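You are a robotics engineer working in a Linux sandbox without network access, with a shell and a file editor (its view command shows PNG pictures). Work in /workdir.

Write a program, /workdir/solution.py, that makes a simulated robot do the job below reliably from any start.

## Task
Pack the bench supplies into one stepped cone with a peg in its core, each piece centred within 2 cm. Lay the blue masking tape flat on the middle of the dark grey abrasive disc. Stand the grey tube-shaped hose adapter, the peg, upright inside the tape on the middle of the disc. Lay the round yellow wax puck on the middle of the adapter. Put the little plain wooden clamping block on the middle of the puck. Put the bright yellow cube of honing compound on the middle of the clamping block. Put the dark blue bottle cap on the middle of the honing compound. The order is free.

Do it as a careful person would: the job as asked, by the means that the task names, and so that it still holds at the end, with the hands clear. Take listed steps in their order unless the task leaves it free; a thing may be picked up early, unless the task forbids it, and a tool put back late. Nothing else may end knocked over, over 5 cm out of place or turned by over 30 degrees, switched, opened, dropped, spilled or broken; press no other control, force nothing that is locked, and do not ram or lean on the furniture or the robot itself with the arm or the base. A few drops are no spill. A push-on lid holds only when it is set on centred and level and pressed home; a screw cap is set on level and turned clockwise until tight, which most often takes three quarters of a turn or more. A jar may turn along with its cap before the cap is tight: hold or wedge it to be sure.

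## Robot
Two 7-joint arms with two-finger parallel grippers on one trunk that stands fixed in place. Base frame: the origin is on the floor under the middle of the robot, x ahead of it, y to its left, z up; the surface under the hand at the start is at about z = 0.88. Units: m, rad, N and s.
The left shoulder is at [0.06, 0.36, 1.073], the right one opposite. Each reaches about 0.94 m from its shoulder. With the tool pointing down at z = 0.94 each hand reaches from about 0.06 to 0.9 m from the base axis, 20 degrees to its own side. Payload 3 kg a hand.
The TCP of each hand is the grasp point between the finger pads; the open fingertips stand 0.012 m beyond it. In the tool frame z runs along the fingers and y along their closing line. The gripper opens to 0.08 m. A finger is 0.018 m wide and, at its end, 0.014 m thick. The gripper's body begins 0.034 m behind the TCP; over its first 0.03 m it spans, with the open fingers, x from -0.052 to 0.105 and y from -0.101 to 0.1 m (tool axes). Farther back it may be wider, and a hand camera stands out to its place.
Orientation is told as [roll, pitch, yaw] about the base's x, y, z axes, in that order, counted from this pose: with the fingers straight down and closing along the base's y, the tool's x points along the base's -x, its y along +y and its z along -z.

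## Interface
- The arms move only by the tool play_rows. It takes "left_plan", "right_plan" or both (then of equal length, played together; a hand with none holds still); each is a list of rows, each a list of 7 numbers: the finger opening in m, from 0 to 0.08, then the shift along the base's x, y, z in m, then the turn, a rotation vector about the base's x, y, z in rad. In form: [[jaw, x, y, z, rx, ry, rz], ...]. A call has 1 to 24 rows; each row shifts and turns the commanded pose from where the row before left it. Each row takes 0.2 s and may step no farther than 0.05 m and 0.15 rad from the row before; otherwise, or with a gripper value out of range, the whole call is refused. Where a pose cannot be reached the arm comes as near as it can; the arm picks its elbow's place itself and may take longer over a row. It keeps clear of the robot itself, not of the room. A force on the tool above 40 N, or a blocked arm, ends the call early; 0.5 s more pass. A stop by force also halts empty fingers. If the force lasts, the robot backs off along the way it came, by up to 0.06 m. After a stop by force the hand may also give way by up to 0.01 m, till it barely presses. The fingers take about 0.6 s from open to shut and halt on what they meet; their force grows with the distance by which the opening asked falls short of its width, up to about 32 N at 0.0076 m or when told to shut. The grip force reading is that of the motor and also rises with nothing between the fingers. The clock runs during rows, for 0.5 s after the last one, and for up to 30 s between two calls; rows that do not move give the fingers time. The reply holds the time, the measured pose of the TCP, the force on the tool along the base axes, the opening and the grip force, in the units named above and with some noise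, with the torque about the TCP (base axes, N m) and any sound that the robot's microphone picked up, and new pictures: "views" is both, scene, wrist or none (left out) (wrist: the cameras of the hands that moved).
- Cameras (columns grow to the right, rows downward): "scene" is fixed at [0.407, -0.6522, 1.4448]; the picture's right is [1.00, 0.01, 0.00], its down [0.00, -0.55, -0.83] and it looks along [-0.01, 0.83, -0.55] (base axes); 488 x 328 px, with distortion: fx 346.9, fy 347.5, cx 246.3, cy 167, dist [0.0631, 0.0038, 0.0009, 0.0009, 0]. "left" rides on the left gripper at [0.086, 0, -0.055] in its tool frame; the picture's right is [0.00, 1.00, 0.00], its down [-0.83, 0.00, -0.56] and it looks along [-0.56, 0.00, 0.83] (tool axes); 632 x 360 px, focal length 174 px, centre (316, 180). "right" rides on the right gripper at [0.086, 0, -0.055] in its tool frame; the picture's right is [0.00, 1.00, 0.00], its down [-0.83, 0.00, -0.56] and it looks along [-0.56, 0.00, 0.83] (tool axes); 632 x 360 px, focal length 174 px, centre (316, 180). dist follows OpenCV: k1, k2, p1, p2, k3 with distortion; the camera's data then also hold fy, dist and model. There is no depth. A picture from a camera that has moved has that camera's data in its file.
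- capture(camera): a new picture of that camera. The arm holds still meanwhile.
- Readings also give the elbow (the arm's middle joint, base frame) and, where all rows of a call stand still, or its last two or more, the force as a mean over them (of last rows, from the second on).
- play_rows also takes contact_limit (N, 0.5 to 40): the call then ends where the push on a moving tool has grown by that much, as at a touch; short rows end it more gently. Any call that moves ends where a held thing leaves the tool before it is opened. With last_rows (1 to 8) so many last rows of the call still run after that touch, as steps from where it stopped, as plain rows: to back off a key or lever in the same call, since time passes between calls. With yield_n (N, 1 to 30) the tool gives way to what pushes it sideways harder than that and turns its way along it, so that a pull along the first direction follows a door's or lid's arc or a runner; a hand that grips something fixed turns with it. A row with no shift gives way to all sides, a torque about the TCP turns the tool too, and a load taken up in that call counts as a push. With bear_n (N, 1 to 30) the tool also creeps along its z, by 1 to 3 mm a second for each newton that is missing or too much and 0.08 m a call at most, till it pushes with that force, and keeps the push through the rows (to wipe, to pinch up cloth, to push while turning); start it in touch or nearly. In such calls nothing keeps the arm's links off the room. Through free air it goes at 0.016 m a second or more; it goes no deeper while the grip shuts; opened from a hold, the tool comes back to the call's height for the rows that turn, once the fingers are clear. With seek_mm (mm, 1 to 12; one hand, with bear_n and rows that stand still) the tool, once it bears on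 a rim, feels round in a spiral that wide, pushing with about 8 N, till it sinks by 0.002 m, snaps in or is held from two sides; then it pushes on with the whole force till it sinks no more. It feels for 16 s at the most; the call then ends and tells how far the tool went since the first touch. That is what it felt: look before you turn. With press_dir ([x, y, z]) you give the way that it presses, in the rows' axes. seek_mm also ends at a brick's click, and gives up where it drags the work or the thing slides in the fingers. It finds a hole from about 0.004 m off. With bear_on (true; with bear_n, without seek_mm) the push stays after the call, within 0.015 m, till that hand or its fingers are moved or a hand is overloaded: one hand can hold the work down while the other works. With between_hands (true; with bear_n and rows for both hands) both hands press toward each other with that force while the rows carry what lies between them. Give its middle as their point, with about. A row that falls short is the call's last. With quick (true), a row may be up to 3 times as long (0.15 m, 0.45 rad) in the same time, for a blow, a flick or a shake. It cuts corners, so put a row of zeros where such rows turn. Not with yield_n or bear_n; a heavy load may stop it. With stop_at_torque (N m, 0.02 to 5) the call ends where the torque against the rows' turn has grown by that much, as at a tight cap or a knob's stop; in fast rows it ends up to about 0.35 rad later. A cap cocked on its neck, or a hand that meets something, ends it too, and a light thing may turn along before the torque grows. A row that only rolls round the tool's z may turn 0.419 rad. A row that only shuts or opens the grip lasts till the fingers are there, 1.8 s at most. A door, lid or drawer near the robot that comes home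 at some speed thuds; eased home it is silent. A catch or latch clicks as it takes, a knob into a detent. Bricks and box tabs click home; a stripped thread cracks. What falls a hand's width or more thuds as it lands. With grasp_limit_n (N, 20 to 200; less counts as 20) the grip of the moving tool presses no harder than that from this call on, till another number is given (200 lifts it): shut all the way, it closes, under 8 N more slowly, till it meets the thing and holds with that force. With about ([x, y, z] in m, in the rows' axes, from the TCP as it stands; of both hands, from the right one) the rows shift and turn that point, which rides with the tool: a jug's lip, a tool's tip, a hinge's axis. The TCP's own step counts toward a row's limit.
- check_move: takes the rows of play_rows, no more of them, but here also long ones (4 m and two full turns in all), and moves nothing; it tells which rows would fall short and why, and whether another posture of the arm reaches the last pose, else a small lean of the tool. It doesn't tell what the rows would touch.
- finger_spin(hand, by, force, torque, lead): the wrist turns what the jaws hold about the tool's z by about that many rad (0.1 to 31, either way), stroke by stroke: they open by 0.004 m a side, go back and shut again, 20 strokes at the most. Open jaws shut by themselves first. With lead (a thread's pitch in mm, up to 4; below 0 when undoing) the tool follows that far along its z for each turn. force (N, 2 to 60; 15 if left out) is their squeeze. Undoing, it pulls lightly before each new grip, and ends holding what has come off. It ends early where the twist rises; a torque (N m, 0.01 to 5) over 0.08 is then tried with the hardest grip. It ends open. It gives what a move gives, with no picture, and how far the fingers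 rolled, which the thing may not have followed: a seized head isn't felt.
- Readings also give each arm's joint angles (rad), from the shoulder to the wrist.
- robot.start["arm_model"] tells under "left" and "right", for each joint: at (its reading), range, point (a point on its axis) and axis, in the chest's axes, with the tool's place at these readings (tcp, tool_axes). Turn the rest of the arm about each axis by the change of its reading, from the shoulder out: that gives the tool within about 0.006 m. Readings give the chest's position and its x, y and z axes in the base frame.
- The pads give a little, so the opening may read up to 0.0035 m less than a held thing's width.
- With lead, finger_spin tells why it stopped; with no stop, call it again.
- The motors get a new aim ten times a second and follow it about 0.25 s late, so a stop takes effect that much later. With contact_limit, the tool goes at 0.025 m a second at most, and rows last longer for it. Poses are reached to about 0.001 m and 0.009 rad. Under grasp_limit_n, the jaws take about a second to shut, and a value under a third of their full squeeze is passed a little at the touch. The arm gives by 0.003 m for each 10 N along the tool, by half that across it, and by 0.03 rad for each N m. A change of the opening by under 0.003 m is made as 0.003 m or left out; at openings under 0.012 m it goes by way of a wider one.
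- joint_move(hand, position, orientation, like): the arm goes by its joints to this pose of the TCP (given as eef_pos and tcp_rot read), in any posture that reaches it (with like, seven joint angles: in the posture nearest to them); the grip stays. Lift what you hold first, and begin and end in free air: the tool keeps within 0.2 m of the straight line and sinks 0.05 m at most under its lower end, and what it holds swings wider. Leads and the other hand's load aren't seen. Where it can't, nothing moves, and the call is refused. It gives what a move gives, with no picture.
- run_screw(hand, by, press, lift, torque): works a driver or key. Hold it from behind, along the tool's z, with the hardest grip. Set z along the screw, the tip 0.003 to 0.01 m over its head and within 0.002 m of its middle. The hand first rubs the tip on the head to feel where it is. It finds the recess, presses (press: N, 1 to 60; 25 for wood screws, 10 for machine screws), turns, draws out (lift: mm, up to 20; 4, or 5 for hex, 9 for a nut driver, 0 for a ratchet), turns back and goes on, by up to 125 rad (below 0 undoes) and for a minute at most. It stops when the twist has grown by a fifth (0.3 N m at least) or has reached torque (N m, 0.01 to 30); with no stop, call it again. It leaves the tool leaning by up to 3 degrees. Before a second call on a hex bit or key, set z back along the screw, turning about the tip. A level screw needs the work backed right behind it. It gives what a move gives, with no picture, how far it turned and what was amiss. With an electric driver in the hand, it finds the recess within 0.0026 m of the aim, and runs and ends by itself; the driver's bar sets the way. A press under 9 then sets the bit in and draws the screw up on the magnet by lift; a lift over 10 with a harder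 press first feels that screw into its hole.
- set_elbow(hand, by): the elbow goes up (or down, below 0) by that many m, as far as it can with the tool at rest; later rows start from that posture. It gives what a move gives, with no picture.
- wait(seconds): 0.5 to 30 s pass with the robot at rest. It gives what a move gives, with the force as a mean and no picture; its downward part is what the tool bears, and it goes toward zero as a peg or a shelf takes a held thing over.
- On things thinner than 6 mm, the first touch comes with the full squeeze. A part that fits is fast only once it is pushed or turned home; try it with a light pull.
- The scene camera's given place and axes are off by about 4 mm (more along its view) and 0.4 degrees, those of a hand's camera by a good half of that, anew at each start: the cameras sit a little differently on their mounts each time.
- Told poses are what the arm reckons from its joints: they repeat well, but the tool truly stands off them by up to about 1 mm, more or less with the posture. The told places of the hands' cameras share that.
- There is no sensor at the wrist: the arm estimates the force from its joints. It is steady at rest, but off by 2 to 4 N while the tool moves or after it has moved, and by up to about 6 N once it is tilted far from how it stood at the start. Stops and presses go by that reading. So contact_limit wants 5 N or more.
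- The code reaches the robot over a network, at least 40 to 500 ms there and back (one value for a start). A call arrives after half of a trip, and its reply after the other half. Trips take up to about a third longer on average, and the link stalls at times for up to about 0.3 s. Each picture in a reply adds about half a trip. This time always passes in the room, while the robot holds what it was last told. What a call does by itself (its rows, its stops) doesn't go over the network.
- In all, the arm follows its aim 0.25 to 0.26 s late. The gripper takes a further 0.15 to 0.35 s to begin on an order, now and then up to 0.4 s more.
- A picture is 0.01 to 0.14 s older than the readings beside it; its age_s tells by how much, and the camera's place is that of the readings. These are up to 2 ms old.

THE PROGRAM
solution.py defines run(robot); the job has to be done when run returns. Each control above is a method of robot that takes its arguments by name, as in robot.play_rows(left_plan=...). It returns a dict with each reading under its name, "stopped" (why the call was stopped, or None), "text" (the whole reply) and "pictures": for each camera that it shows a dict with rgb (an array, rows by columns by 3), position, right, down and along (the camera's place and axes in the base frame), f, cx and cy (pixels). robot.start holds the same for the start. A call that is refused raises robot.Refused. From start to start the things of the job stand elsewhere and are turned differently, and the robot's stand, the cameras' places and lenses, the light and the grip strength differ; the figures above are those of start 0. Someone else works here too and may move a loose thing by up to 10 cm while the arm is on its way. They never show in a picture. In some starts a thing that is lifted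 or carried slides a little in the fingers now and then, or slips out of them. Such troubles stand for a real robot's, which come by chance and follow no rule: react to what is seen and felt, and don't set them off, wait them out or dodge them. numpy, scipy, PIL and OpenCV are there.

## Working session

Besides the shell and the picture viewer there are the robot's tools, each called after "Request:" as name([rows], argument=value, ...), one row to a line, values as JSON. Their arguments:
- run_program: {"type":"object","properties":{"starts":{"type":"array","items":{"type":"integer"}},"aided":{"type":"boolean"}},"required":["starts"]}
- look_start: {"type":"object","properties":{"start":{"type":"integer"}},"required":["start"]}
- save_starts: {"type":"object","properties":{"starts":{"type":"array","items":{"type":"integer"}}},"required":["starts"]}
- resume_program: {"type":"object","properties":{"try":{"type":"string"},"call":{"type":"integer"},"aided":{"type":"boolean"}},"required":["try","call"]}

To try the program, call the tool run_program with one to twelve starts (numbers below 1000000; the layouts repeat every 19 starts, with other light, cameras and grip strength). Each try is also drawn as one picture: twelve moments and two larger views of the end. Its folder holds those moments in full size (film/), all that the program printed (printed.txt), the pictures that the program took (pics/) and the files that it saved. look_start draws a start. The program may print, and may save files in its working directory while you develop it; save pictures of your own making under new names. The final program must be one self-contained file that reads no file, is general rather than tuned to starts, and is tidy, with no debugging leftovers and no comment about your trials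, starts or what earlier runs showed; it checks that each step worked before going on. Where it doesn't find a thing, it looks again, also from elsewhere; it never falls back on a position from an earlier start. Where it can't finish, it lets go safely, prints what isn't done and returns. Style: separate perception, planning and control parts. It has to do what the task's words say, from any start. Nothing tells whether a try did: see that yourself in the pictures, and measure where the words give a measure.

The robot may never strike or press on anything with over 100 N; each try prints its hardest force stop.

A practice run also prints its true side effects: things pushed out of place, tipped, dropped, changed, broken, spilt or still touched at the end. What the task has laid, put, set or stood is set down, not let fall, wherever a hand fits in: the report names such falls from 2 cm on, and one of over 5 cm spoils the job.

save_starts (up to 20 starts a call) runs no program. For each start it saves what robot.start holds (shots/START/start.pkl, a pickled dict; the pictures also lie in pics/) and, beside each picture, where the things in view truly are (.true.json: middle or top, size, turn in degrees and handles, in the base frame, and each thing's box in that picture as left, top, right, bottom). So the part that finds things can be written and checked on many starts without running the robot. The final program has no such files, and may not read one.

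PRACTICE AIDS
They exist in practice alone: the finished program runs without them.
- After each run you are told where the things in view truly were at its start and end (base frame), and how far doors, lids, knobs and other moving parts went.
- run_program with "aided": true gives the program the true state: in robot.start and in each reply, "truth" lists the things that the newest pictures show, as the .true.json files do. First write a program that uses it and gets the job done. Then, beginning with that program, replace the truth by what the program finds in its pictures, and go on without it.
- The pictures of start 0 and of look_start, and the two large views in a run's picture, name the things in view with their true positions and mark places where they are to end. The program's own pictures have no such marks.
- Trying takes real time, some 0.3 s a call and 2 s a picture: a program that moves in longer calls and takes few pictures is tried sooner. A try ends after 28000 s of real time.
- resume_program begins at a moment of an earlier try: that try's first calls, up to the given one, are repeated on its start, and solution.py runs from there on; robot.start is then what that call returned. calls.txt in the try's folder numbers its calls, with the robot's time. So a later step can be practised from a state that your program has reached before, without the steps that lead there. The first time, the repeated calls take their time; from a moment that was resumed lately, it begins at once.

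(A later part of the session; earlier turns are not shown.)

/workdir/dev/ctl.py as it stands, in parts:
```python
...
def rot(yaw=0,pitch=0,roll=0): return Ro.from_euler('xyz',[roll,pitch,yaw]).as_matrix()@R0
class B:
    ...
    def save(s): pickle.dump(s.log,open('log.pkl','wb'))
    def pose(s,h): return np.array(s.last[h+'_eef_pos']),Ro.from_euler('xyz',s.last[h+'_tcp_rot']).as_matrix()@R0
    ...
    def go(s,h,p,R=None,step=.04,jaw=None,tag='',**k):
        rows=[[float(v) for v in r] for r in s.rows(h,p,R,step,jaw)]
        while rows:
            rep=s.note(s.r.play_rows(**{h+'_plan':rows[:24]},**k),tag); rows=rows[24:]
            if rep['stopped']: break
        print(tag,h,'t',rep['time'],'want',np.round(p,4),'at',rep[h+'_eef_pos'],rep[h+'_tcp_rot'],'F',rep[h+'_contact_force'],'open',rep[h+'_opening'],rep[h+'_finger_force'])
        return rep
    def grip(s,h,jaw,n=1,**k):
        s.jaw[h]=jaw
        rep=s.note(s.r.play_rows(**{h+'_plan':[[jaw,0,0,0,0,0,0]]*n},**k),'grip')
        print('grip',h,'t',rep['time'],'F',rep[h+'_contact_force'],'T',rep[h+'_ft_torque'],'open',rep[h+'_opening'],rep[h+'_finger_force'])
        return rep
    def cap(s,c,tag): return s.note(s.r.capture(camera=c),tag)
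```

```bash
cd /workdir; ls runs/002_start0 runs/002_start0/pics; cut -c1-260 runs/002_start0/printed.txt | head -80; head -5 runs/002_start0/calls.txt
```

```text
runs/002_start0:
calls.txt
film
film.png
log.pkl
pics
printed.txt
solution.py

runs/002_start0/pics:
000_left.json
000_left.png
000_right.json
000_right.png
000_scene.json
000_scene.png
002_left.json
002_left.png
004_right.json
004_right.png
007_right.json
007_right.png
011_right.json
011_right.png
016_right.json
016_right.png
022_right.json
022_right.png
027_right.json
027_right.png
034_right.json
034_right.png
039_right.json
039_right.png
045_right.json
045_right.png
050_right.json
050_right.png
055_left.json
055_left.png
057_left.json
057_left.png
062_left.json
062_left.png
<class 'list'> [{'name': 'masking tape', 'centre': [0.469, 0.234, 0.892], 'size': [0.112, 0.112, 0.025], 'yaw': 14.0, 'tilt': 0, 'foot_top_z': [0.88, 0.905]}, {'name': 'abrasive disc', 'centre': [0.45, 0.047, 0.884], 'size': [0.137, 0.137, 0.009], 'yaw': -90.0
survey left t 1.4 want [0.45 0.45 1.2 ] at [0.4505, 0.4501, 1.2003] [0.002, 0.496, 0.002] F [0.7, 2.4, 0.0] open 0.08 0.1
taken dict_keys(['stopped', 'text', 'taken', 'truth', 'pictures'])
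survey right t 3.5 want [ 0.45 -0.25  1.2 ] at [0.4499, -0.2499, 1.2] [0.0, 0.495, 0.002] F [-0.8, -0.7, 2.2] open 0.08 0.0
survey right t 5.9 want [ 0.45 -0.25  1.2 ] at [0.4494, -0.2492, 1.2] [-0.004, -0.494, 0.002] F [0.4, -0.2, -0.1] open 0.08 0.1
honing compound right t 8.1 want [ 0.52  -0.067  1.02 ] at [0.5208, -0.0672, 1.0198] [0.002, 0.003, -0.054] F [-0.2, 0.2, 1.9] open 0.08 0.1
honing compound right t 9.1 want [ 0.52  -0.067  1.   ] at [0.5191, -0.0681, 0.9997] [0.003, -0.005, -0.052] F [0.1, -2.1, 0.9] open 0.08 0.0
honing compound right t 10.1 want [ 0.52  -0.067  0.935] at [0.5204, -0.0658, 0.9365] [-0.003, -0.002, -0.052] F [-0.9, -1.0, 2.2] open 0.08 0.1
honing compound right t 11.5 want [ 0.52  -0.067  1.02 ] at [0.5202, -0.0677, 1.0195] [-0.003, -0.002, -0.052] F [0.0, -1.9, 1.0] open 0.08 0.0
honing compound right t 14.6 want [ 0.52  -0.067  1.   ] at [0.5204, -0.0662, 1.0001] [-0.002, 0.002, 1.518] F [-0.3, -1.0, 1.1] open 0.08 0.0
honing compound right t 15.6 want [ 0.52  -0.067  0.935] at [0.5197, -0.0672, 0.9345] [-0.002, 0.002, 1.513] F [0.0, -0.7, 3.0] open 0.08 0.1
honing compound right t 17.1 want [ 0.52  -0.067  1.02 ] at [0.52, -0.0671, 1.0203] [-0.002, 0.002, 1.515] F [0.5, 0.3, 0.3] open 0.08 0.1
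clamping block right t 19.6 want [ 0.712 -0.071  1.02 ] at [0.7119, -0.07, 1.021] [0.007, 0.003, 0.335] F [0.0, -0.6, 0.6] open 0.08 0.1
clamping block right t 20.4 want [ 0.712 -0.071  1.   ] at [0.7117, -0.0717, 0.9996] [-0.005, -0.004, 0.328] F [-0.4, 0.0, 0.2] open 0.08 0.1
clamping block right t 21.4 want [ 0.712 -0.071  0.935] at [0.7124, -0.0708, 0.9352] [0.005, 0.002, 0.337] F [0.5, -0.3, 2.5] open 0.08 0.1
clamping block right t 22.9 want [ 0.712 -0.071  1.02 ] at [0.712, -0.0707, 1.0193] [0.005, 0.002, 0.337] F [-0.2, -0.4, 0.5] open 0.08 0.0
clamping block right t 25.9 want [ 0.712 -0.071  1.   ] at [0.7125, -0.0707, 1.0005] [-0.003, 0.002, 1.902] F [-1.2, -0.8, -0.1] open 0.08 0.0
clamping block right t 27.0 want [ 0.712 -0.071  0.935] at [0.7112, -0.0707, 0.9354] [-0.002, -0.004, 1.9] F [-1.2, -2.3, 0.5] open 0.08 0.1
clamping block right t 28.4 want [ 0.712 -0.071  1.02 ] at [0.7131, -0.0715, 1.0194] [0.0, -0.004, 1.9] F [1.0, -0.5, -0.2] open 0.08 0.0
lid right t 31.9 want [ 0.53  -0.233  1.02 ] at [0.529, -0.2328, 1.0192] [0.003, 0.0, -0.004] F [1.0, 0.1, 1.4] open 0.08 0.0
lid right t 32.7 want [ 0.53  -0.233  1.   ] at [0.5299, -0.2321, 1.001] [-0.005, 0.0, 0.0] F [-1.4, -0.9, 2.4] open 0.08 0.1
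lid right t 33.7 want [ 0.53  -0.233  0.935] at [0.5299, -0.2338, 0.9344] [0.003, 0.002, 0.0] F [-0.9, -0.3, 1.8] open 0.08 0.1
lid right t 35.2 want [ 0.53  -0.233  1.02 ] at [0.5295, -0.2327, 1.02] [0.003, 0.0, 0.0] F [-0.5, 0.7, 0.5] open 0.08 0.0
lid right t 38.3 want [ 0.53  -0.233  1.   ] at [0.5301, -0.2323, 0.9996] [0.002, -0.003, 1.579] F [-1.0, -1.5, 1.7] open 0.08 0.0
lid right t 39.3 want [ 0.53  -0.233  0.935] at [0.5301, -0.2333, 0.9358] [-0.002, 0.005, 1.566] F [-0.3, -2.0, -1.1] open 0.08 0.0
lid right t 40.8 want [ 0.53  -0.233  1.02 ] at [0.5296, -0.2337, 1.0188] [-0.003, 0.004, 1.566] F [-0.2, -1.5, 1.3] open 0.08 0.1
beeswax puck right t 42.8 want [ 0.392 -0.128  1.02 ] at [0.3916, -0.1283, 1.0198] [-0.005, 0.0, 0.656] F [0.2, 0.3, 1.7] open 0.08 0.0
beeswax puck right t 43.7 want [ 0.392 -0.128  1.   ] at [0.392, -0.1278, 1.0012] [0.003, -0.002, 0.67] F [-1.5, -0.5, 2.3] open 0.08 0.1
beeswax puck right t 44.7 want [ 0.392 -0.128  0.935] at [0.3922, -0.1272, 0.9351] [0.004, 0.004, 0.66] F [-1.0, 0.8, 0.6] open 0.08 0.0
beeswax puck right t 46.2 want [ 0.392 -0.128  1.02 ] at [0.3924, -0.129, 1.0196] [0.005, 0.002, 0.66] F [-0.3, -1.0, 0.3] open 0.08 0.1
beeswax puck right t 49.3 want [ 0.392 -0.128  1.   ] at [0.392, -0.1273, 1.0004] [-0.002, 0.0, 2.241] F [-0.7, -1.0, 1.9] open 0.08 0.1
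beeswax puck right t 50.5 want [ 0.392 -0.128  0.935] at [0.3918, -0.1277, 0.9349] [0.0, 0.0, 2.229] F [-1.4, -0.9, 0.7] open 0.08 0.0
beeswax puck right t 52.0 want [ 0.392 -0.128  1.02 ] at [0.3924, -0.128, 1.0201] [-0.002, 0.0, 2.229] F [-0.6, -2.0, 1.0] open 0.08 0.0
 right t 55.8 want [ 0.45 -0.35  1.2 ] at [0.4496, -0.3511, 1.1997] [0.0, -0.002, -0.003] F [0.4, -0.8, 0.6] open 0.08 0.1
 left t 57.2 want [0.462 0.4   1.05 ] at [0.4619, 0.4002, 1.0507] [0.0, 0.003, -0.002] F [0.4, 1.3, 0.1] open 0.08 0.1
 left t 58.5 want [0.402 0.4   1.   ] at [0.4025, 0.3999, 1.0] [-0.002, -0.001, 0.0] F [0.0, 2.3, 1.1] open 0.08 0.2
 left t 59.9 want [0.462 0.4   1.05 ] at [0.4622, 0.4, 1.0491] [-0.002, 0.002, -0.002] F [0.4, 1.6, 0.4] open 0.08 0.0
 left t 61.5 want [0.469 0.234 1.05 ] at [0.4686, 0.2338, 1.0499] [0.002, 0.002, 0.0] F [-0.6, 0.6, -0.2] open 0.08 0.0
 left t 62.6 want [0.469 0.234 0.97 ] at [0.4697, 0.2337, 0.9711] [-0.002, -0.003, 0.0] F [-0.8, 2.6, 1.2] open 0.08 0.0
{'stopped': None, 'text': 'right hand would fall short: row 1 (row 1: the arm is stretched; short by 0.031 m and 0.0 rad; no clear posture reaches the last pose from here; it does with the tool turned by [0.367, -0.367, 0.0] rad about the base axes)', 'right h
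1 1.4 s play_rows
2 1.6 s capture
3 3.5 s play_rows
4 3.6 s capture
5 5.9 s play_rows
```

```bash
cd /workdir; python3 - <<'E'
import cv2,numpy as np,glob
fs=sorted(glob.glob('runs/002_start0/pics/*.png'))[3:]
ims=[cv2.imread(f) for f in fs]
while len(ims)%3: ims.append(ims[0]*0)
cv2.imwrite('dev/z.png',np.vstack([np.hstack(ims[i:i+3]) for i in range(0,len(ims),3)]))
E
```

```text
(no output)
```

View /workdir/dev/z.png

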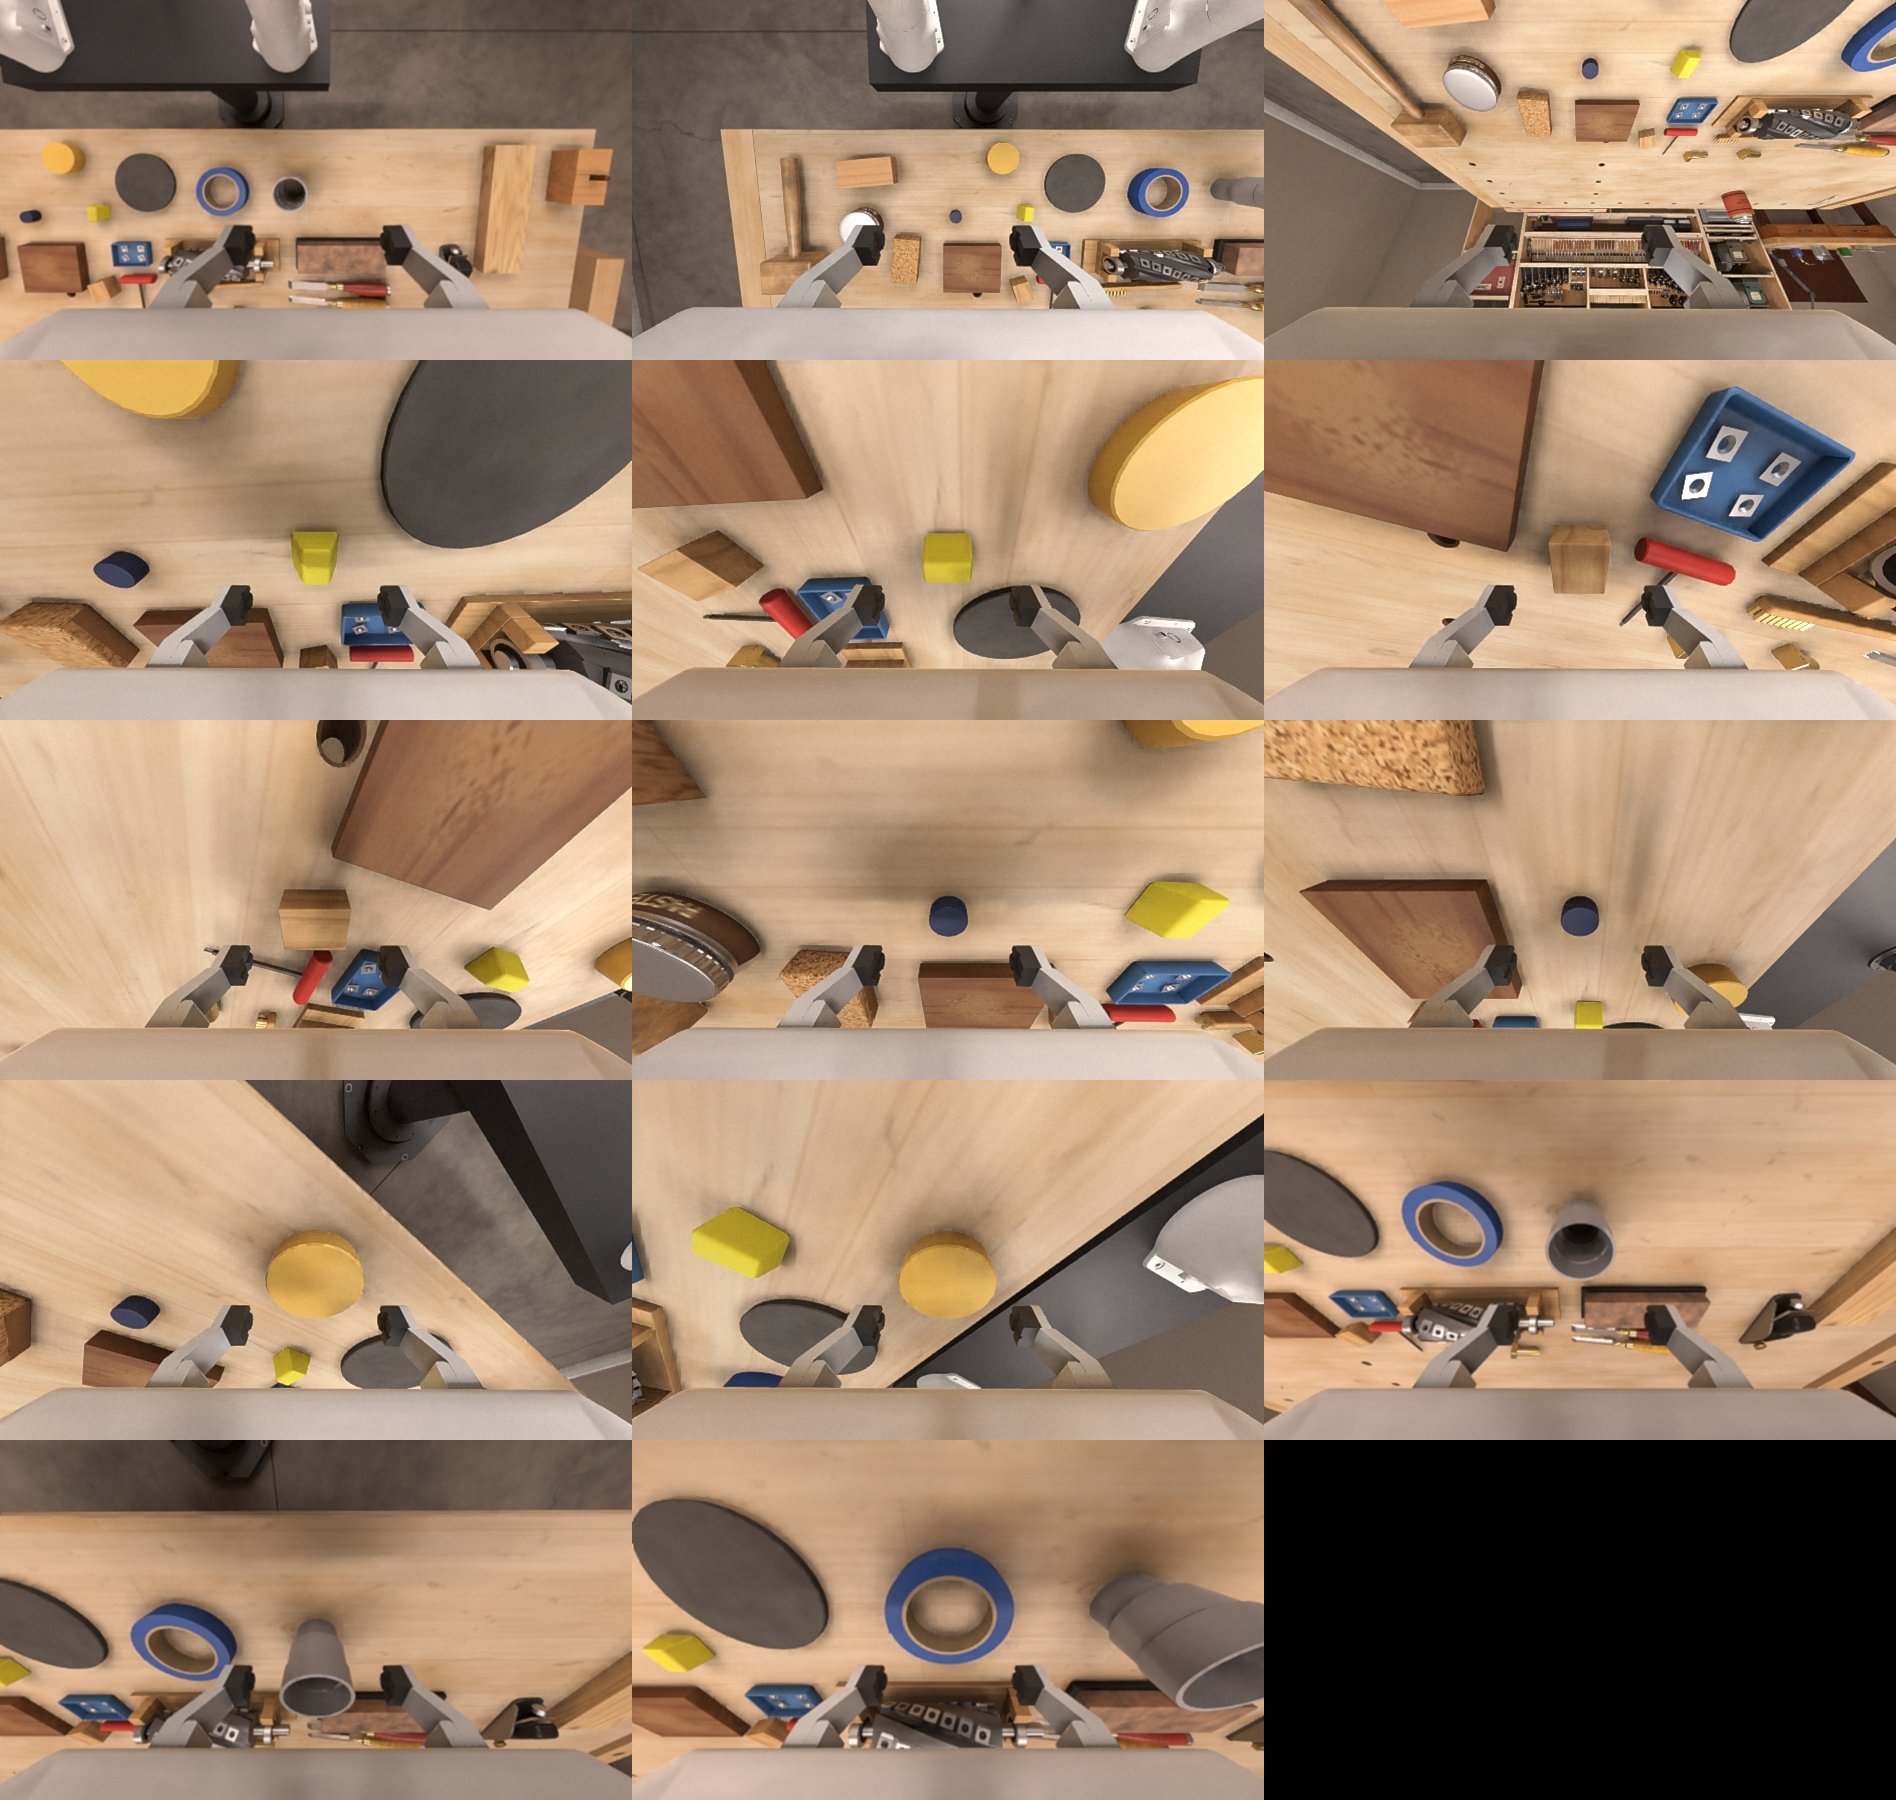

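```bash
cd /workdir; cat dev/ctl.py > solution.py; cat >> solution.py <<'E'
def wrap(a,p): return (a+p/2)%p-p/2
def run(robot):
    b=B(robot)
    T=lambda n:np.array(b.truth[n]['centre'])
    def show(n): t=b.truth[n]; print('   truth',n,t['centre'],t['yaw'],t['tilt'],t['foot_top_z'])
    park={'left':[.35,.5,1.2],'right':[.35,-.45,1.2]}
    def survey(h,other):
        s=1 if h=='left' else -1
        b.go(other,park[other],rot(0,.3))
        for p,y,pt in [((.42,s*.45,1.17),0,.25),((.42,s*.1,1.17),0,.25),((.62,s*.1,1.14),0,.45),((.62,s*.42,1.14),0,.45),((.5,s*.25,1.12),-s*1.5,0),((.5,s*.2,1.12),s*1.5,0)]:
            b.go(h,p,rot(y,pt),tag='survey'); b.cap(h,'survey')
        b.go(h,[.5,s*.25,1.12],rot(0))
    def job(h,n,height,zbase,gz,hover):
        for attempt in range(3):
            b.cap('scene','scene')
            c=T(n); t=b.truth[n]; yaw=0; off=np.zeros(3); jaw=.08
            if t['tilt']>10: print('TILTED',t); return False
            if n=='masking tape': off=np.array([0,.047,0]); jaw=.045
            if n=='clamping block': yaw=wrap(math.radians(t['yaw']),math.pi/2); jaw=.07
            if n=='honing compound': yaw=wrap(math.radians(t['yaw'])+math.pi/2,math.pi); jaw=.06
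            if n=='lid': jaw=.05
            z0=t['foot_top_z'][0]
            b.go(h,[c[0],c[1],max(1.1,b.pose(h)[0][2])],rot(yaw),jaw=.08,tag='over')
            b.go(h,[c[0],c[1],z0+height+.09],tag='over'); b.cap(h,'high '+n); show(n); c=T(n)
            b.go(h,[c[0]+off[0],c[1]+off[1],z0+height+.03],rot(yaw),tag='pre'); b.cap(h,'pre '+n); show(n)
            if np.linalg.norm(T(n)-c)>.003: print('MOVED'); continue
            b.grip(h,jaw)
            b.go(h,[c[0]+off[0],c[1]+off[1],z0+gz],rot(yaw),tag='down',contact_limit=8); 
            r=b.grip(h,0.)
            if r[h+'_opening']<.005: print('EMPTY'); b.grip(h,.08); continue
            zg=b.pose(h)[0][2]-z0
            zc=max(zbase+zg+hover,.96)
            r=b.go(h,[c[0]+off[0],c[1]+off[1],zc],rot(yaw),step=.03,tag='lift'); b.cap(h,'lifted '+n); show(n)
            if r['stopped']: b.grip(h,.08); continue
            d=T('abrasive disc')
            r=b.go(h,[d[0]+off[0],d[1]+off[1],zc],rot(0 if n!='honing compound' else 0),step=.03,tag='carry'); b.cap(h,'carried '+n); show(n); show('abrasive disc')
            if r['stopped']: b.grip(h,.08); continue
            d=T('abrasive disc'); e=T(n); p=b.pose(h)[0]; foot=b.truth[n]['foot_top_z'][0]
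            tgt=p+[d[0]-e[0],d[1]-e[1],zbase-foot]
            b.go(h,[tgt[0],tgt[1],p[2]],tag='centre')
            r=b.go(h,tgt+[0,0,.006],step=.02,tag='lower'); b.cap(h,'low '+n); show(n)
            if r['stopped']: b.grip(h,.08); continue
            r=b.go(h,tgt-[0,0,.008],step=.001,tag='touch',contact_limit=5)
            b.grip(h,jaw)
            p=b.pose(h)[0]
            b.go(h,p+[0,0,.06],step=.02,tag='up'); b.cap(h,'placed '+n); show(n)
            return True
    try:
        survey('right','left'); survey('left','right')
        job('left','masking tape',.025,.889,.014,.05)
        job('left','hose adapter',.09,.889,.068,.05)
        b.go('left',park['left'],rot(0,.3))
        job('right','beeswax puck',.022,.979,.0135,.04)
        job('right','clamping block',.026,1.001,.015,.04)
        job('right','honing compound',.026,1.027,.015,.04)
        job('right','lid',.016,1.053,.0135,.04)
        d=T('abrasive disc')
        b.go('right',[d[0],d[1]-.05,1.17],rot(0))
        b.go('right',[d[0],d[1]-.1,1.12],rot(1.57)); b.cap('right','end')
        b.go('right',[d[0],d[1]-.14,1.06],rot(1.57)); b.cap('right','end')
        b.go('right',park['right'],rot(0)); b.cap('scene','end')
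    finally: b.save()
E
```

```text
(no output)
```

Request:
run_program(starts=[0,1,2,3], aided=true)

```text
start 0: the program ran to its end; ended at 205 s after 162 calls; force stops 0; side effects: none; picture: runs/003_start0/film.png
truly, at the start (base frame, m): masking tape middle [0.469, 0.234, 0.892], turned 14.0 degrees; abrasive disc middle [0.45, 0.047, 0.884], turned -90.0 degrees; hose adapter middle [0.462, 0.4, 0.925], turned -14.0 degrees; beeswax puck middle [0.392, -0.128, 0.891], turned -52.0 degrees; clamping block middle [0.712, -0.071, 0.893], turned 19.0 degrees; honing compound middle [0.52, -0.067, 0.893], turned -3.0 degrees; lid middle [0.53, -0.233, 0.888], turned -90.0 degrees; worn carbide insert middle [0.629, 0.22, 0.954], turned -108.0 degrees; walnut panel middle [0.659, -0.193, 0.889], turned -90.0 degrees; carbide insert middle [0.612, -0.02, 0.885], turned -81.0 degrees; carbide insert middle [0.636, -0.02, 0.885], turned -63.0 degrees; helical cutterhead middle [0.629, 0.23, 0.923], turned -90.0 degrees; insert tray middle [0.624, 0.0, 0.888], turned -90.0 degrees; carbide insert middle [0.612, 0.02, 0.885], turned -90.0 degrees; carbide insert middle [0.636, 0.02, 0.885], turned -72.0 degrees; star wrench middle [0.74, 0.01, 0.889], turned -90.0 degrees
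truly, at the end (base frame, m): masking tape middle [0.45, 0.047, 0.901], turned 15.0 degrees; abrasive disc middle [0.45, 0.047, 0.884], turned -90.0 degrees; hose adapter middle [0.45, 0.046, 0.934], turned -14.0 degrees; beeswax puck middle [0.45, 0.047, 0.99], turned -52.0 degrees; clamping block middle [0.451, 0.047, 1.014], turned 0.0 degrees; honing compound middle [0.45, 0.046, 1.04], turned -90.0 degrees; lid middle [0.451, 0.047, 1.061], turned -90.0 degrees; beech blank middle [0.424, -0.433, 0.9], turned -85.0 degrees; wax tin lid middle [0.554, -0.453, 0.916], turned -90.0 degrees; wax tin middle [0.554, -0.453, 0.899], turned -90.0 degrees; waterstone middle [0.624, 0.51, 0.898], turned -90.0 degrees; sanding block middle [0.634, -0.353, 0.895], turned -5.0 degrees; wooden mallet middle [0.544, -0.613, 0.91], turned 2.0 degrees
 0.986] at [0.5296, -0.2327, 0.9867] [0.0, -0.002, 0.0] F [-1.1, 0.1, 0.8] open 0.0796 0.0
   truth lid [0.53, -0.233, 0.888] -90.0 0 [0.88, 0.896]
pre right t 177.9 want [ 0.53  -0.233  0.926] at [0.5299, -0.2332, 0.9256] [-0.001, 0.004, -0.002] F [-0.6, -1.3, 1.8] open 0.0796 0.0
   truth lid [0.53, -0.233, 0.888] -90.0 0 [0.88, 0.896]
grip right t 179.3 F [-0.6, -1.2, 1.3] T [0.17, -0.12, 0.17] open 0.0497 0.1
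down right t 181.3 want [ 0.53   -0.233   0.8935] at [0.5302, -0.2327, 0.8934] [-0.001, 0.004, -0.002] F [-1.7, 0.3, 2.4] open 0.0497 0.0
grip right t 183.1 F [-0.9, 0.3, 2.4] T [0.02, -0.16, 0.06] open 0.029 32.3
lift right t 185.4 want [ 0.53   -0.233   1.1064] at [0.5306, -0.2333, 1.1061] [-0.002, 0.0, -0.002] F [0.1, -1.4, 0.4] open 0.029 31.8
   truth lid [0.53, -0.234, 1.101] -90.0 1 [1.092, 1.109]
carry right t 188.2 want [0.45   0.047  1.1064] at [0.4491, 0.0467, 1.1063] [0.002, 0.0, 0.003] F [-1.4, -1.7, 1.8] open 0.029 32.0
   truth lid [0.449, 0.047, 1.101] -90.0 0 [1.093, 1.109]
   truth abrasive disc [0.45, 0.047, 0.884] -90.0 0 [0.88, 0.889]
centre right t 189.2 want [0.4501 0.0467 1.1063] at [0.4502, 0.0465, 1.1063] [0.002, -0.002, 0.005] F [-2.3, -1.6, 2.1] open 0.029 32.5
lower right t 190.3 want [0.4501 0.0467 1.0723] at [0.4501, 0.047, 1.0726] [0.002, -0.002, 0.005] F [-0.3, -1.6, 1.8] open 0.029 32.2
   truth lid [0.45, 0.047, 1.067] -90.0 0 [1.059, 1.075]
STOP touch stopped in row 10 (right hand): the force on the tool changed by as much as was asked; the commanded pose now lies on the row's line, as far along as the tool got
touch right t 193.2 want [0.4501 0.0467 1.0583] at [0.4505, 0.0472, 1.0663] [0.002, -0.002, 0.005] F [-0.8, -0.3, 2.3] open 0.029 32.3
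grip right t 194.4 F [-1.0, -0.4, 1.5] T [0.21, 0.08, 0.03] open 0.0499 0.2
up right t 195.8 want [0.4505 0.0472 1.1263] at [0.4501, 0.0471, 1.1262] [0.004, -0.002, 0.005] F [0.5, 0.1, 1.0] open 0.0499 0.1
   truth lid [0.451, 0.047, 1.061] -90.0 0 [1.053, 1.069]
 right t 197.1 want [ 0.45  -0.003  1.17 ] at [0.4502, -0.0033, 1.1698] [0.004, -0.002, -0.003] F [-0.1, -0.4, 0.4] open 0.0499 0.0
 right t 200.1 want [ 0.45  -0.053  1.12 ] at [0.4503, -0.0523, 1.1207] [-0.007, 0.002, 1.573] F [-0.2, 0.3, 1.3] open 0.0499 0.0
 right t 201.4 want [ 0.45  -0.093  1.06 ] at [0.4496, -0.0931, 1.0598] [-0.007, 0.0, 1.569] F [-1.1, 0.3, 3.0] open 0.0499 0.2
 right t 204.9 want [ 0.35 -0.45  1.2 ] at [0.3496, -0.4496, 1.2011] [0.005, -0.002, -0.003] F [-0.1, -0.3, 0.8] open 0.0499 0.1

start 1: the program ran to its end; ended at 203 s after 162 calls; force stops 0; side effects: none; picture: runs/003_start1/film.png
truly, at the start (base frame, m): masking tape middle [0.409, 0.249, 0.892], turned 88.0 degrees; abrasive disc middle [0.45, 0.11, 0.884], turned -90.0 degrees; hose adapter middle [0.523, 0.667, 0.925], turned 123.0 degrees; beeswax puck middle [0.384, -0.051, 0.891], turned 58.0 degrees; clamping block middle [0.554, -0.097, 0.893], turned 14.0 degrees; honing compound middle [0.455, -0.163, 0.893], turned 89.0 degrees; lid middle [0.53, -0.17, 0.888], turned -90.0 degrees; worn carbide insert middle [0.629, 0.22, 0.954], turned -108.0 degrees; waterstone middle [0.624, 0.51, 0.898], turned -90.0 degrees; carbide insert middle [0.612, -0.02, 0.885], turned -81.0 degrees; insert tray middle [0.624, 0.0, 0.888], turned -90.0 degrees; carbide insert middle [0.612, 0.02, 0.885], turned -90.0 degrees; carbide insert middle [0.636, -0.02, 0.885], turned -63.0 degrees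; carbide insert middle [0.636, 0.02, 0.885], turned -72.0 degrees; helical cutterhead middle [0.629, 0.23, 0.923], turned -90.0 degrees; walnut panel middle [0.659, -0.13, 0.889], turned -90.0 degrees
truly, at the end (base frame, m): masking tape middle [0.45, 0.11, 0.901], turned 89.0 degrees; abrasive disc middle [0.45, 0.11, 0.884], turned -90.0 degrees; hose adapter middle [0.45, 0.11, 0.934], turned 123.0 degrees; beeswax puck middle [0.45, 0.11, 0.99], turned 60.0 degrees; clamping block middle [0.451, 0.11, 1.014], turned 0.0 degrees; honing compound middle [0.45, 0.11, 1.04], turned 90.0 degrees; lid middle [0.449, 0.111, 1.061], turned -99.0 degrees; beech blank middle [0.424, -0.37, 0.9], turned -85.0 degrees; wax tin lid middle [0.554, -0.39, 0.916], turned -90.0 degrees; wax tin middle [0.554, -0.39, 0.899], turned -90.0 degrees; waterstone middle [0.624, 0.51, 0.898], turned -90.0 degrees; wooden mallet middle [0.544, -0.55, 0.91], turned 2.0 degrees; sanding block middle [0.634, -0.29, 0.895], turned -5.0 degrees
  -0.17   0.986] at [0.5291, -0.1688, 0.9864] [-0.003, -0.002, -0.002] F [0.3, -1.1, -1.5] open 0.08 0.0
   truth lid [0.53, -0.17, 0.888] -90.0 0 [0.88, 0.896]
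pre right t 176.2 want [ 0.53  -0.17   0.926] at [0.5307, -0.1699, 0.926] [0.005, 0.0, -0.002] F [0.3, -1.7, -0.9] open 0.08 0.0
   truth lid [0.53, -0.17, 0.888] -90.0 0 [0.88, 0.896]
grip right t 177.6 F [0.7, -1.9, -1.2] T [0.2, 0.24, 0.01] open 0.05 0.1
down right t 179.6 want [ 0.53   -0.17    0.8935] at [0.5296, -0.1702, 0.8936] [-0.003, -0.002, 0.007] F [0.1, -2.5, -1.2] open 0.05 0.1
grip right t 180.9 F [0.0, -2.7, -1.5] T [0.29, 0.08, 0.04] open 0.0288 44.4
lift right t 183.2 want [ 0.53   -0.17    1.1061] at [0.5299, -0.1702, 1.1068] [-0.002, 0.003, -0.003] F [0.4, -1.5, -0.4] open 0.0285 44.1
   truth lid [0.53, -0.171, 1.102] -99.0 0 [1.094, 1.11]
carry right t 186.0 want [0.45   0.11   1.1061] at [0.4501, 0.1096, 1.1054] [-0.004, -0.003, 0.005] F [1.4, -1.7, -1.8] open 0.0285 43.7
   truth lid [0.451, 0.109, 1.101] -99.0 0 [1.092, 1.109]
   truth abrasive disc [0.45, 0.11, 0.884] -90.0 0 [0.88, 0.889]
centre right t 187.1 want [0.4491 0.1106 1.1054] at [0.4496, 0.11, 1.1056] [-0.002, -0.003, 0.004] F [0.2, -1.8, -1.6] open 0.0285 44.0
lower right t 188.1 want [0.4491 0.1106 1.0724] at [0.4482, 0.1113, 1.0726] [-0.002, -0.003, 0.004] F [1.1, -1.1, -1.1] open 0.0285 44.3
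   truth lid [0.449, 0.111, 1.068] -99.0 0 [1.059, 1.076]
STOP touch stopped in row 9 (right hand): the force on the tool changed by as much as was asked; the commanded pose now lies on the row's line, as far along as the tool got
touch right t 190.8 want [0.4491 0.1106 1.0584] at [0.449, 0.111, 1.0658] [-0.002, -0.003, 0.004] F [0.0, -0.8, 0.1] open 0.0285 44.1
grip right t 192.0 F [-0.1, -0.7, -0.6] T [0.09, 0.13, 0.03] open 0.0495 0.0
up right t 193.5 want [0.449  0.1111 1.1258] at [0.4489, 0.1109, 1.1266] [-0.002, -0.003, 0.005] F [0.5, -1.5, -0.3] open 0.0495 0.0
   truth lid [0.449, 0.111, 1.061] -99.0 0 [1.053, 1.069]
 right t 194.7 want [0.45 0.06 1.17] at [0.4506, 0.0598, 1.1691] [0.007, 0.002, -0.004] F [-0.3, -1.7, -0.7] open 0.0495 0.2
 right t 197.8 want [0.45 0.01 1.12] at [0.4506, 0.0098, 1.1204] [-0.006, 0.002, 1.573] F [0.6, -0.6, -2.2] open 0.0495 0.1
 right t 199.1 want [ 0.45 -0.03  1.06] at [0.449, -0.0306, 1.0598] [0.001, -0.005, 1.569] F [-0.8, -1.3, 0.0] open 0.0495 0.0
 right t 202.4 want [ 0.35 -0.45  1.2 ] at [0.3494, -0.4498, 1.1995] [0.004, 0.005, -0.002] F [0.6, -1.0, -1.6] open 0.0495 0.0

start 2: the program ran to its end; ended at 228 s after 166 calls; force stops 1, the hardest at 40 N; side effects: none; picture: runs/003_start2/film.png
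truly, at the start (base frame, m): masking tape middle [0.4, 0.272, 0.892], turned -41.0 degrees; abrasive disc middle [0.425, 0.073, 0.884], turned 72.0 degrees; hose adapter middle [0.387, 0.409, 0.925], turned -103.0 degrees; beeswax puck middle [0.405, -0.259, 0.891], turned 72.0 degrees; clamping block middle [0.735, -0.104, 0.893], turned -121.0 degrees; honing compound middle [0.379, -0.155, 0.893], turned -66.0 degrees; lid middle [0.586, -0.28, 0.888], turned -90.0 degrees; worn carbide insert middle [0.629, 0.22, 0.954], turned -108.0 degrees; helical cutterhead middle [0.629, 0.23, 0.923], turned -90.0 degrees; cutterhead cradle middle [0.629, 0.22, 0.903], turned -90.0 degrees; carbide insert middle [0.612, -0.02, 0.885], turned -81.0 degrees; carbide insert middle [0.636, -0.02, 0.885], turned -63.0 degrees; walnut panel middle [0.715, -0.24, 0.889], turned -90.0 degrees; waterstone middle [0.624, 0.51, 0.898], turned -90.0 degrees; insert tray middle [0.624, 0.0, 0.888], turned -90.0 degrees; brass brush middle [0.711, 0.219, 0.889], turned -87.0 degrees
truly, at the end (base frame, m): masking tape middle [0.4, 0.272, 0.892], turned -41.0 degrees; abrasive disc middle [0.425, 0.073, 0.884], turned 72.0 degrees; hose adapter middle [0.426, 0.073, 0.934], turned -102.0 degrees; beeswax puck middle [0.425, 0.074, 0.99], turned 71.0 degrees; clamping block middle [0.425, 0.073, 1.014], turned -90.0 degrees; honing compound middle [0.425, 0.07, 1.04], turned -89.0 degrees; lid middle [0.425, 0.063, 1.061], turned -90.0 degrees; beech blank middle [0.48, -0.48, 0.9], turned -85.0 degrees; wax tin lid middle [0.61, -0.5, 0.916], turned -90.0 degrees; wax tin middle [0.61, -0.5, 0.899], turned -90.0 degrees; waterstone middle [0.624, 0.51, 0.898], turned -90.0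 degrees
ant [ 0.586 -0.28   0.986] at [0.5864, -0.2801, 0.9857] [-0.005, 0.001, -0.002] F [1.4, -0.2, 0.6] open 0.0796 0.0
   truth lid [0.586, -0.28, 0.888] -90.0 0 [0.88, 0.896]
pre right t 197.4 want [ 0.586 -0.28   0.926] at [0.5858, -0.28, 0.927] [0.0, 0.005, -0.002] F [0.9, -1.1, 0.9] open 0.0796 0.0
   truth lid [0.586, -0.28, 0.888] -90.0 0 [0.88, 0.896]
grip right t 199.1 F [1.2, -1.8, 0.8] T [0.15, 0.27, 0.0] open 0.0496 0.0
down right t 201.2 want [ 0.586  -0.28    0.8935] at [0.5854, -0.2803, 0.8933] [0.002, -0.002, -0.002] F [0.2, -0.2, 2.3] open 0.0496 0.0
grip right t 203.0 F [0.3, -0.3, 2.3] T [0.1, 0.12, -0.34] open 0.0288 37.2
lift right t 205.4 want [ 0.586  -0.28    1.1064] at [0.586, -0.2798, 1.106] [0.002, 0.0, -0.002] F [0.4, -1.4, 0.3] open 0.0288 38.0
   truth lid [0.587, -0.28, 1.101] -90.0 1 [1.093, 1.11]
carry right t 209.1 want [0.425  0.073  1.1064] at [0.4243, 0.0721, 1.1061] [0.0, -0.002, 0.005] F [0.7, -1.6, -0.9] open 0.0288 38.6
   truth lid [0.425, 0.072, 1.101] -90.0 1 [1.093, 1.109]
   truth abrasive disc [0.425, 0.073, 0.884] 72.0 0 [0.88, 0.889]
centre right t 210.4 want [0.4243 0.0731 1.1061] at [0.4253, 0.0729, 1.1065] [0.0, -0.002, 0.005] F [0.4, -1.5, -0.1] open 0.0288 38.0
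lower right t 211.5 want [0.4243 0.0731 1.0721] at [0.4241, 0.0732, 1.072] [0.0, -0.002, 0.005] F [0.5, -1.0, 1.7] open 0.0288 38.1
   truth lid [0.425, 0.073, 1.067] -90.0 1 [1.058, 1.075]
STOP touch stopped in row 10 (right hand): the force on the tool changed by as much as was asked; the commanded pose now lies on the row's line, as far along as the tool got
touch right t 214.6 want [0.4243 0.0731 1.0581] at [0.4244, 0.0731, 1.0663] [0.0, -0.002, 0.005] F [0.5, -0.9, 2.6] open 0.0288 38.1
grip right t 216.0 F [0.5, -1.2, 1.8] T [0.08, 0.01, -0.11] open 0.0498 0.1
up right t 217.5 want [0.4244 0.0731 1.1263] at [0.4241, 0.0728, 1.1262] [0.0, -0.003, 0.005] F [1.2, -1.2, -0.5] open 0.0498 0.0
   truth lid [0.425, 0.063, 1.061] -90.0 0 [1.053, 1.069]
 right t 219.1 want [0.425 0.023 1.17 ] at [0.4246, 0.0236, 1.1699] [0.0, -0.002, -0.002] F [0.7, -0.2, 0.8] open 0.0498 0.0
 right t 222.3 want [ 0.425 -0.027  1.12 ] at [0.4245, -0.0267, 1.1193] [-0.003, 0.005, 1.574] F [1.5, -0.9, 0.6] open 0.0498 0.1
 right t 223.8 want [ 0.425 -0.067  1.06 ] at [0.4258, -0.0675, 1.0605] [0.002, -0.002, 1.571] F [1.5, -0.5, 1.4] open 0.0498 0.1
 right t 227.2 want [ 0.35 -0.45  1.2 ] at [0.3492, -0.4501, 1.2002] [0.0, 0.003, -0.007] F [1.0, -0.1, 0.4] open 0.0498 0.1

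start 3: the program ran to its end; ended at 270 s after 182 calls; force stops 4, the hardest at 44 N; side effects: dust adapter on the floor; chalk block was dropped, not set down; rust spray/cap was dropped, not set down; clamp pad was dropped, not set down; picture: runs/003_start3/film.png
truly, at the start (base frame, m): masking tape middle [0.418, 0.177, 0.892], turned -172.0 degrees; abrasive disc middle [0.45, -0.064, 0.884], turned -5.0 degrees; hose adapter middle [0.327, 0.418, 0.925], turned -124.0 degrees; beeswax puck middle [0.364, -0.422, 0.891], turned -80.0 degrees; clamping block middle [0.613, -0.167, 0.893], turned -11.0 degrees; honing compound middle [0.312, -0.226, 0.893], turned 2.0 degrees; lid middle [0.48, -0.361, 0.888], turned -90.0 degrees; worn carbide insert middle [0.579, 0.17, 0.954], turned -108.0 degrees; helical cutterhead middle [0.579, 0.18, 0.923], turned -90.0 degrees; walnut panel middle [0.609, -0.321, 0.889], turned -90.0 degrees; cutterhead cradle middle [0.579, 0.17, 0.903], turned -90.0 degrees; carbide insert middle [0.562, -0.07, 0.885], turned -81.0 degrees; carbide insert middle [0.586, -0.07, 0.885], turned -63.0 degrees; insert tray middle [0.574, -0.05, 0.888], turned -90.0 degrees; carbide insert middle [0.562, -0.03, 0.885], turned -90.0 degrees; brass brush middle [0.661, 0.169, 0.889], turned -87.0 degrees
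truly, at the end (base frame, m): masking tape middle [0.451, -0.069, 0.901], turned -167.0 degrees; abrasive disc middle [0.45, -0.064, 0.884], turned -5.0 degrees; beeswax puck middle [0.452, -0.068, 0.9], turned -93.0 degrees; clamping block middle [0.449, -0.065, 0.924], turned 0.0 degrees; honing compound middle [0.447, -0.07, 0.95], turned 86.0 degrees; lid middle [0.45, -0.064, 0.971], turned -90.0 degrees; beech blank middle [0.374, -0.561, 0.9], turned -85.0 degrees; wax tin lid middle [0.504, -0.581, 0.916], turned -90.0 degrees; wax tin middle [0.504, -0.581, 0.899], turned -90.0 degrees; waterstone middle [0.574, 0.46, 0.898], turned -90.0 degrees; sanding block middle [0.584, -0.481, 0.895], turned -5.0 degrees; walnut panel middle [0.609, -0.321, 0.889], turned -90.0 degrees; bench chisel middle [0.662, 0.454, 0.891], turned -177.0 degrees
right t 234.0 want [ 0.48  -0.361  1.1  ] at [0.4802, -0.3618, 1.1005] [0.002, 0.002, -0.006] F [-0.1, 0.0, -0.9] open 0.0796 0.0
over right t 235.4 want [ 0.48  -0.361  0.986] at [0.4797, -0.3596, 0.9857] [0.0, 0.002, -0.006] F [0.7, -0.5, 1.1] open 0.0796 0.1
   truth lid [0.48, -0.361, 0.888] -90.0 0 [0.88, 0.896]
pre right t 237.1 want [ 0.48  -0.361  0.926] at [0.4804, -0.3618, 0.9265] [0.005, 0.0, 0.006] F [0.9, -0.6, 0.1] open 0.0796 0.0
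   truth lid [0.48, -0.361, 0.888] -90.0 0 [0.88, 0.896]
grip right t 239.0 F [1.0, -1.1, -0.5] T [0.0, 0.26, 0.07] open 0.0496 0.1
down right t 241.1 want [ 0.48   -0.361   0.8935] at [0.4796, -0.3609, 0.8929] [-0.002, -0.002, -0.005] F [-0.5, -0.8, 0.0] open 0.0496 0.0
grip right t 243.1 F [-0.4, -0.8, -0.1] T [0.08, 0.18, 0.04] open 0.0291 32.8
lift right t 245.5 want [ 0.48   -0.361   1.1058] at [0.4801, -0.3611, 1.1065] [0.0, 0.005, -0.003] F [0.4, -0.9, -0.9] open 0.0291 32.9
   truth lid [0.48, -0.361, 1.101] -90.0 0 [1.093, 1.109]
carry right t 248.8 want [ 0.45   -0.064   1.1058] at [0.45, -0.0632, 1.1051] [-0.004, 0.003, 0.004] F [2.0, -0.5, -0.5] open 0.0291 32.8
   truth lid [0.45, -0.063, 1.1] -90.0 0 [1.092, 1.108]
   truth abrasive disc [0.45, -0.064, 0.884] -5.0 0 [0.88, 0.889]
centre right t 250.3 want [ 0.45   -0.0642  1.1051] at [0.45, -0.0649, 1.1051] [-0.002, 0.003, 0.004] F [0.6, -0.4, -0.5] open 0.0291 32.5
lower right t 251.8 want [ 0.45   -0.0642  1.0721] at [0.4494, -0.0642, 1.0718] [-0.002, 0.003, 0.004] F [0.4, -1.1, 1.6] open 0.0291 33.0
   truth lid [0.45, -0.064, 1.067] -90.0 0 [1.059, 1.075]
touch right t 255.9 want [ 0.45   -0.0642  1.0581] at [0.4503, -0.0647, 1.0575] [-0.002, 0.005, 0.004] F [-0.3, -0.2, -0.2] open 0.0291 33.0
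grip right t 257.5 F [0.5, 0.0, 0.2] T [-0.03, 0.17, -0.07] open 0.05 0.1
up right t 259.1 want [ 0.4502 -0.0648  1.1176] at [0.4496, -0.0645, 1.1177] [0.003, -0.004, 0.003] F [-0.1, -0.5, -1.6] open 0.05 0.0
   truth lid [0.45, -0.064, 0.971] -90.0 0 [0.963, 0.979]
 right t 260.9 want [ 0.45  -0.114  1.17 ] at [0.4499, -0.1138, 1.1702] [0.0, 0.004, 0.005] F [0.0, 0.1, -1.5] open 0.05 0.0
 right t 264.1 want [ 0.45  -0.164  1.12 ] at [0.4498, -0.1638, 1.1198] [-0.002, -0.003, 1.568] F [0.5, -0.2, 0.5] open 0.05 0.1
 right t 265.9 want [ 0.45  -0.204  1.06 ] at [0.4505, -0.2049, 1.0597] [-0.004, 0.004, 1.564] F [0.4, -0.3, -0.2] open 0.05 0.1
 right t 269.6 want [ 0.35 -0.45  1.2 ] at [0.3495, -0.4496, 1.2] [0.003, 0.0, 0.005] F [0.0, -1.0, 0.8] open 0.05 0.3
```

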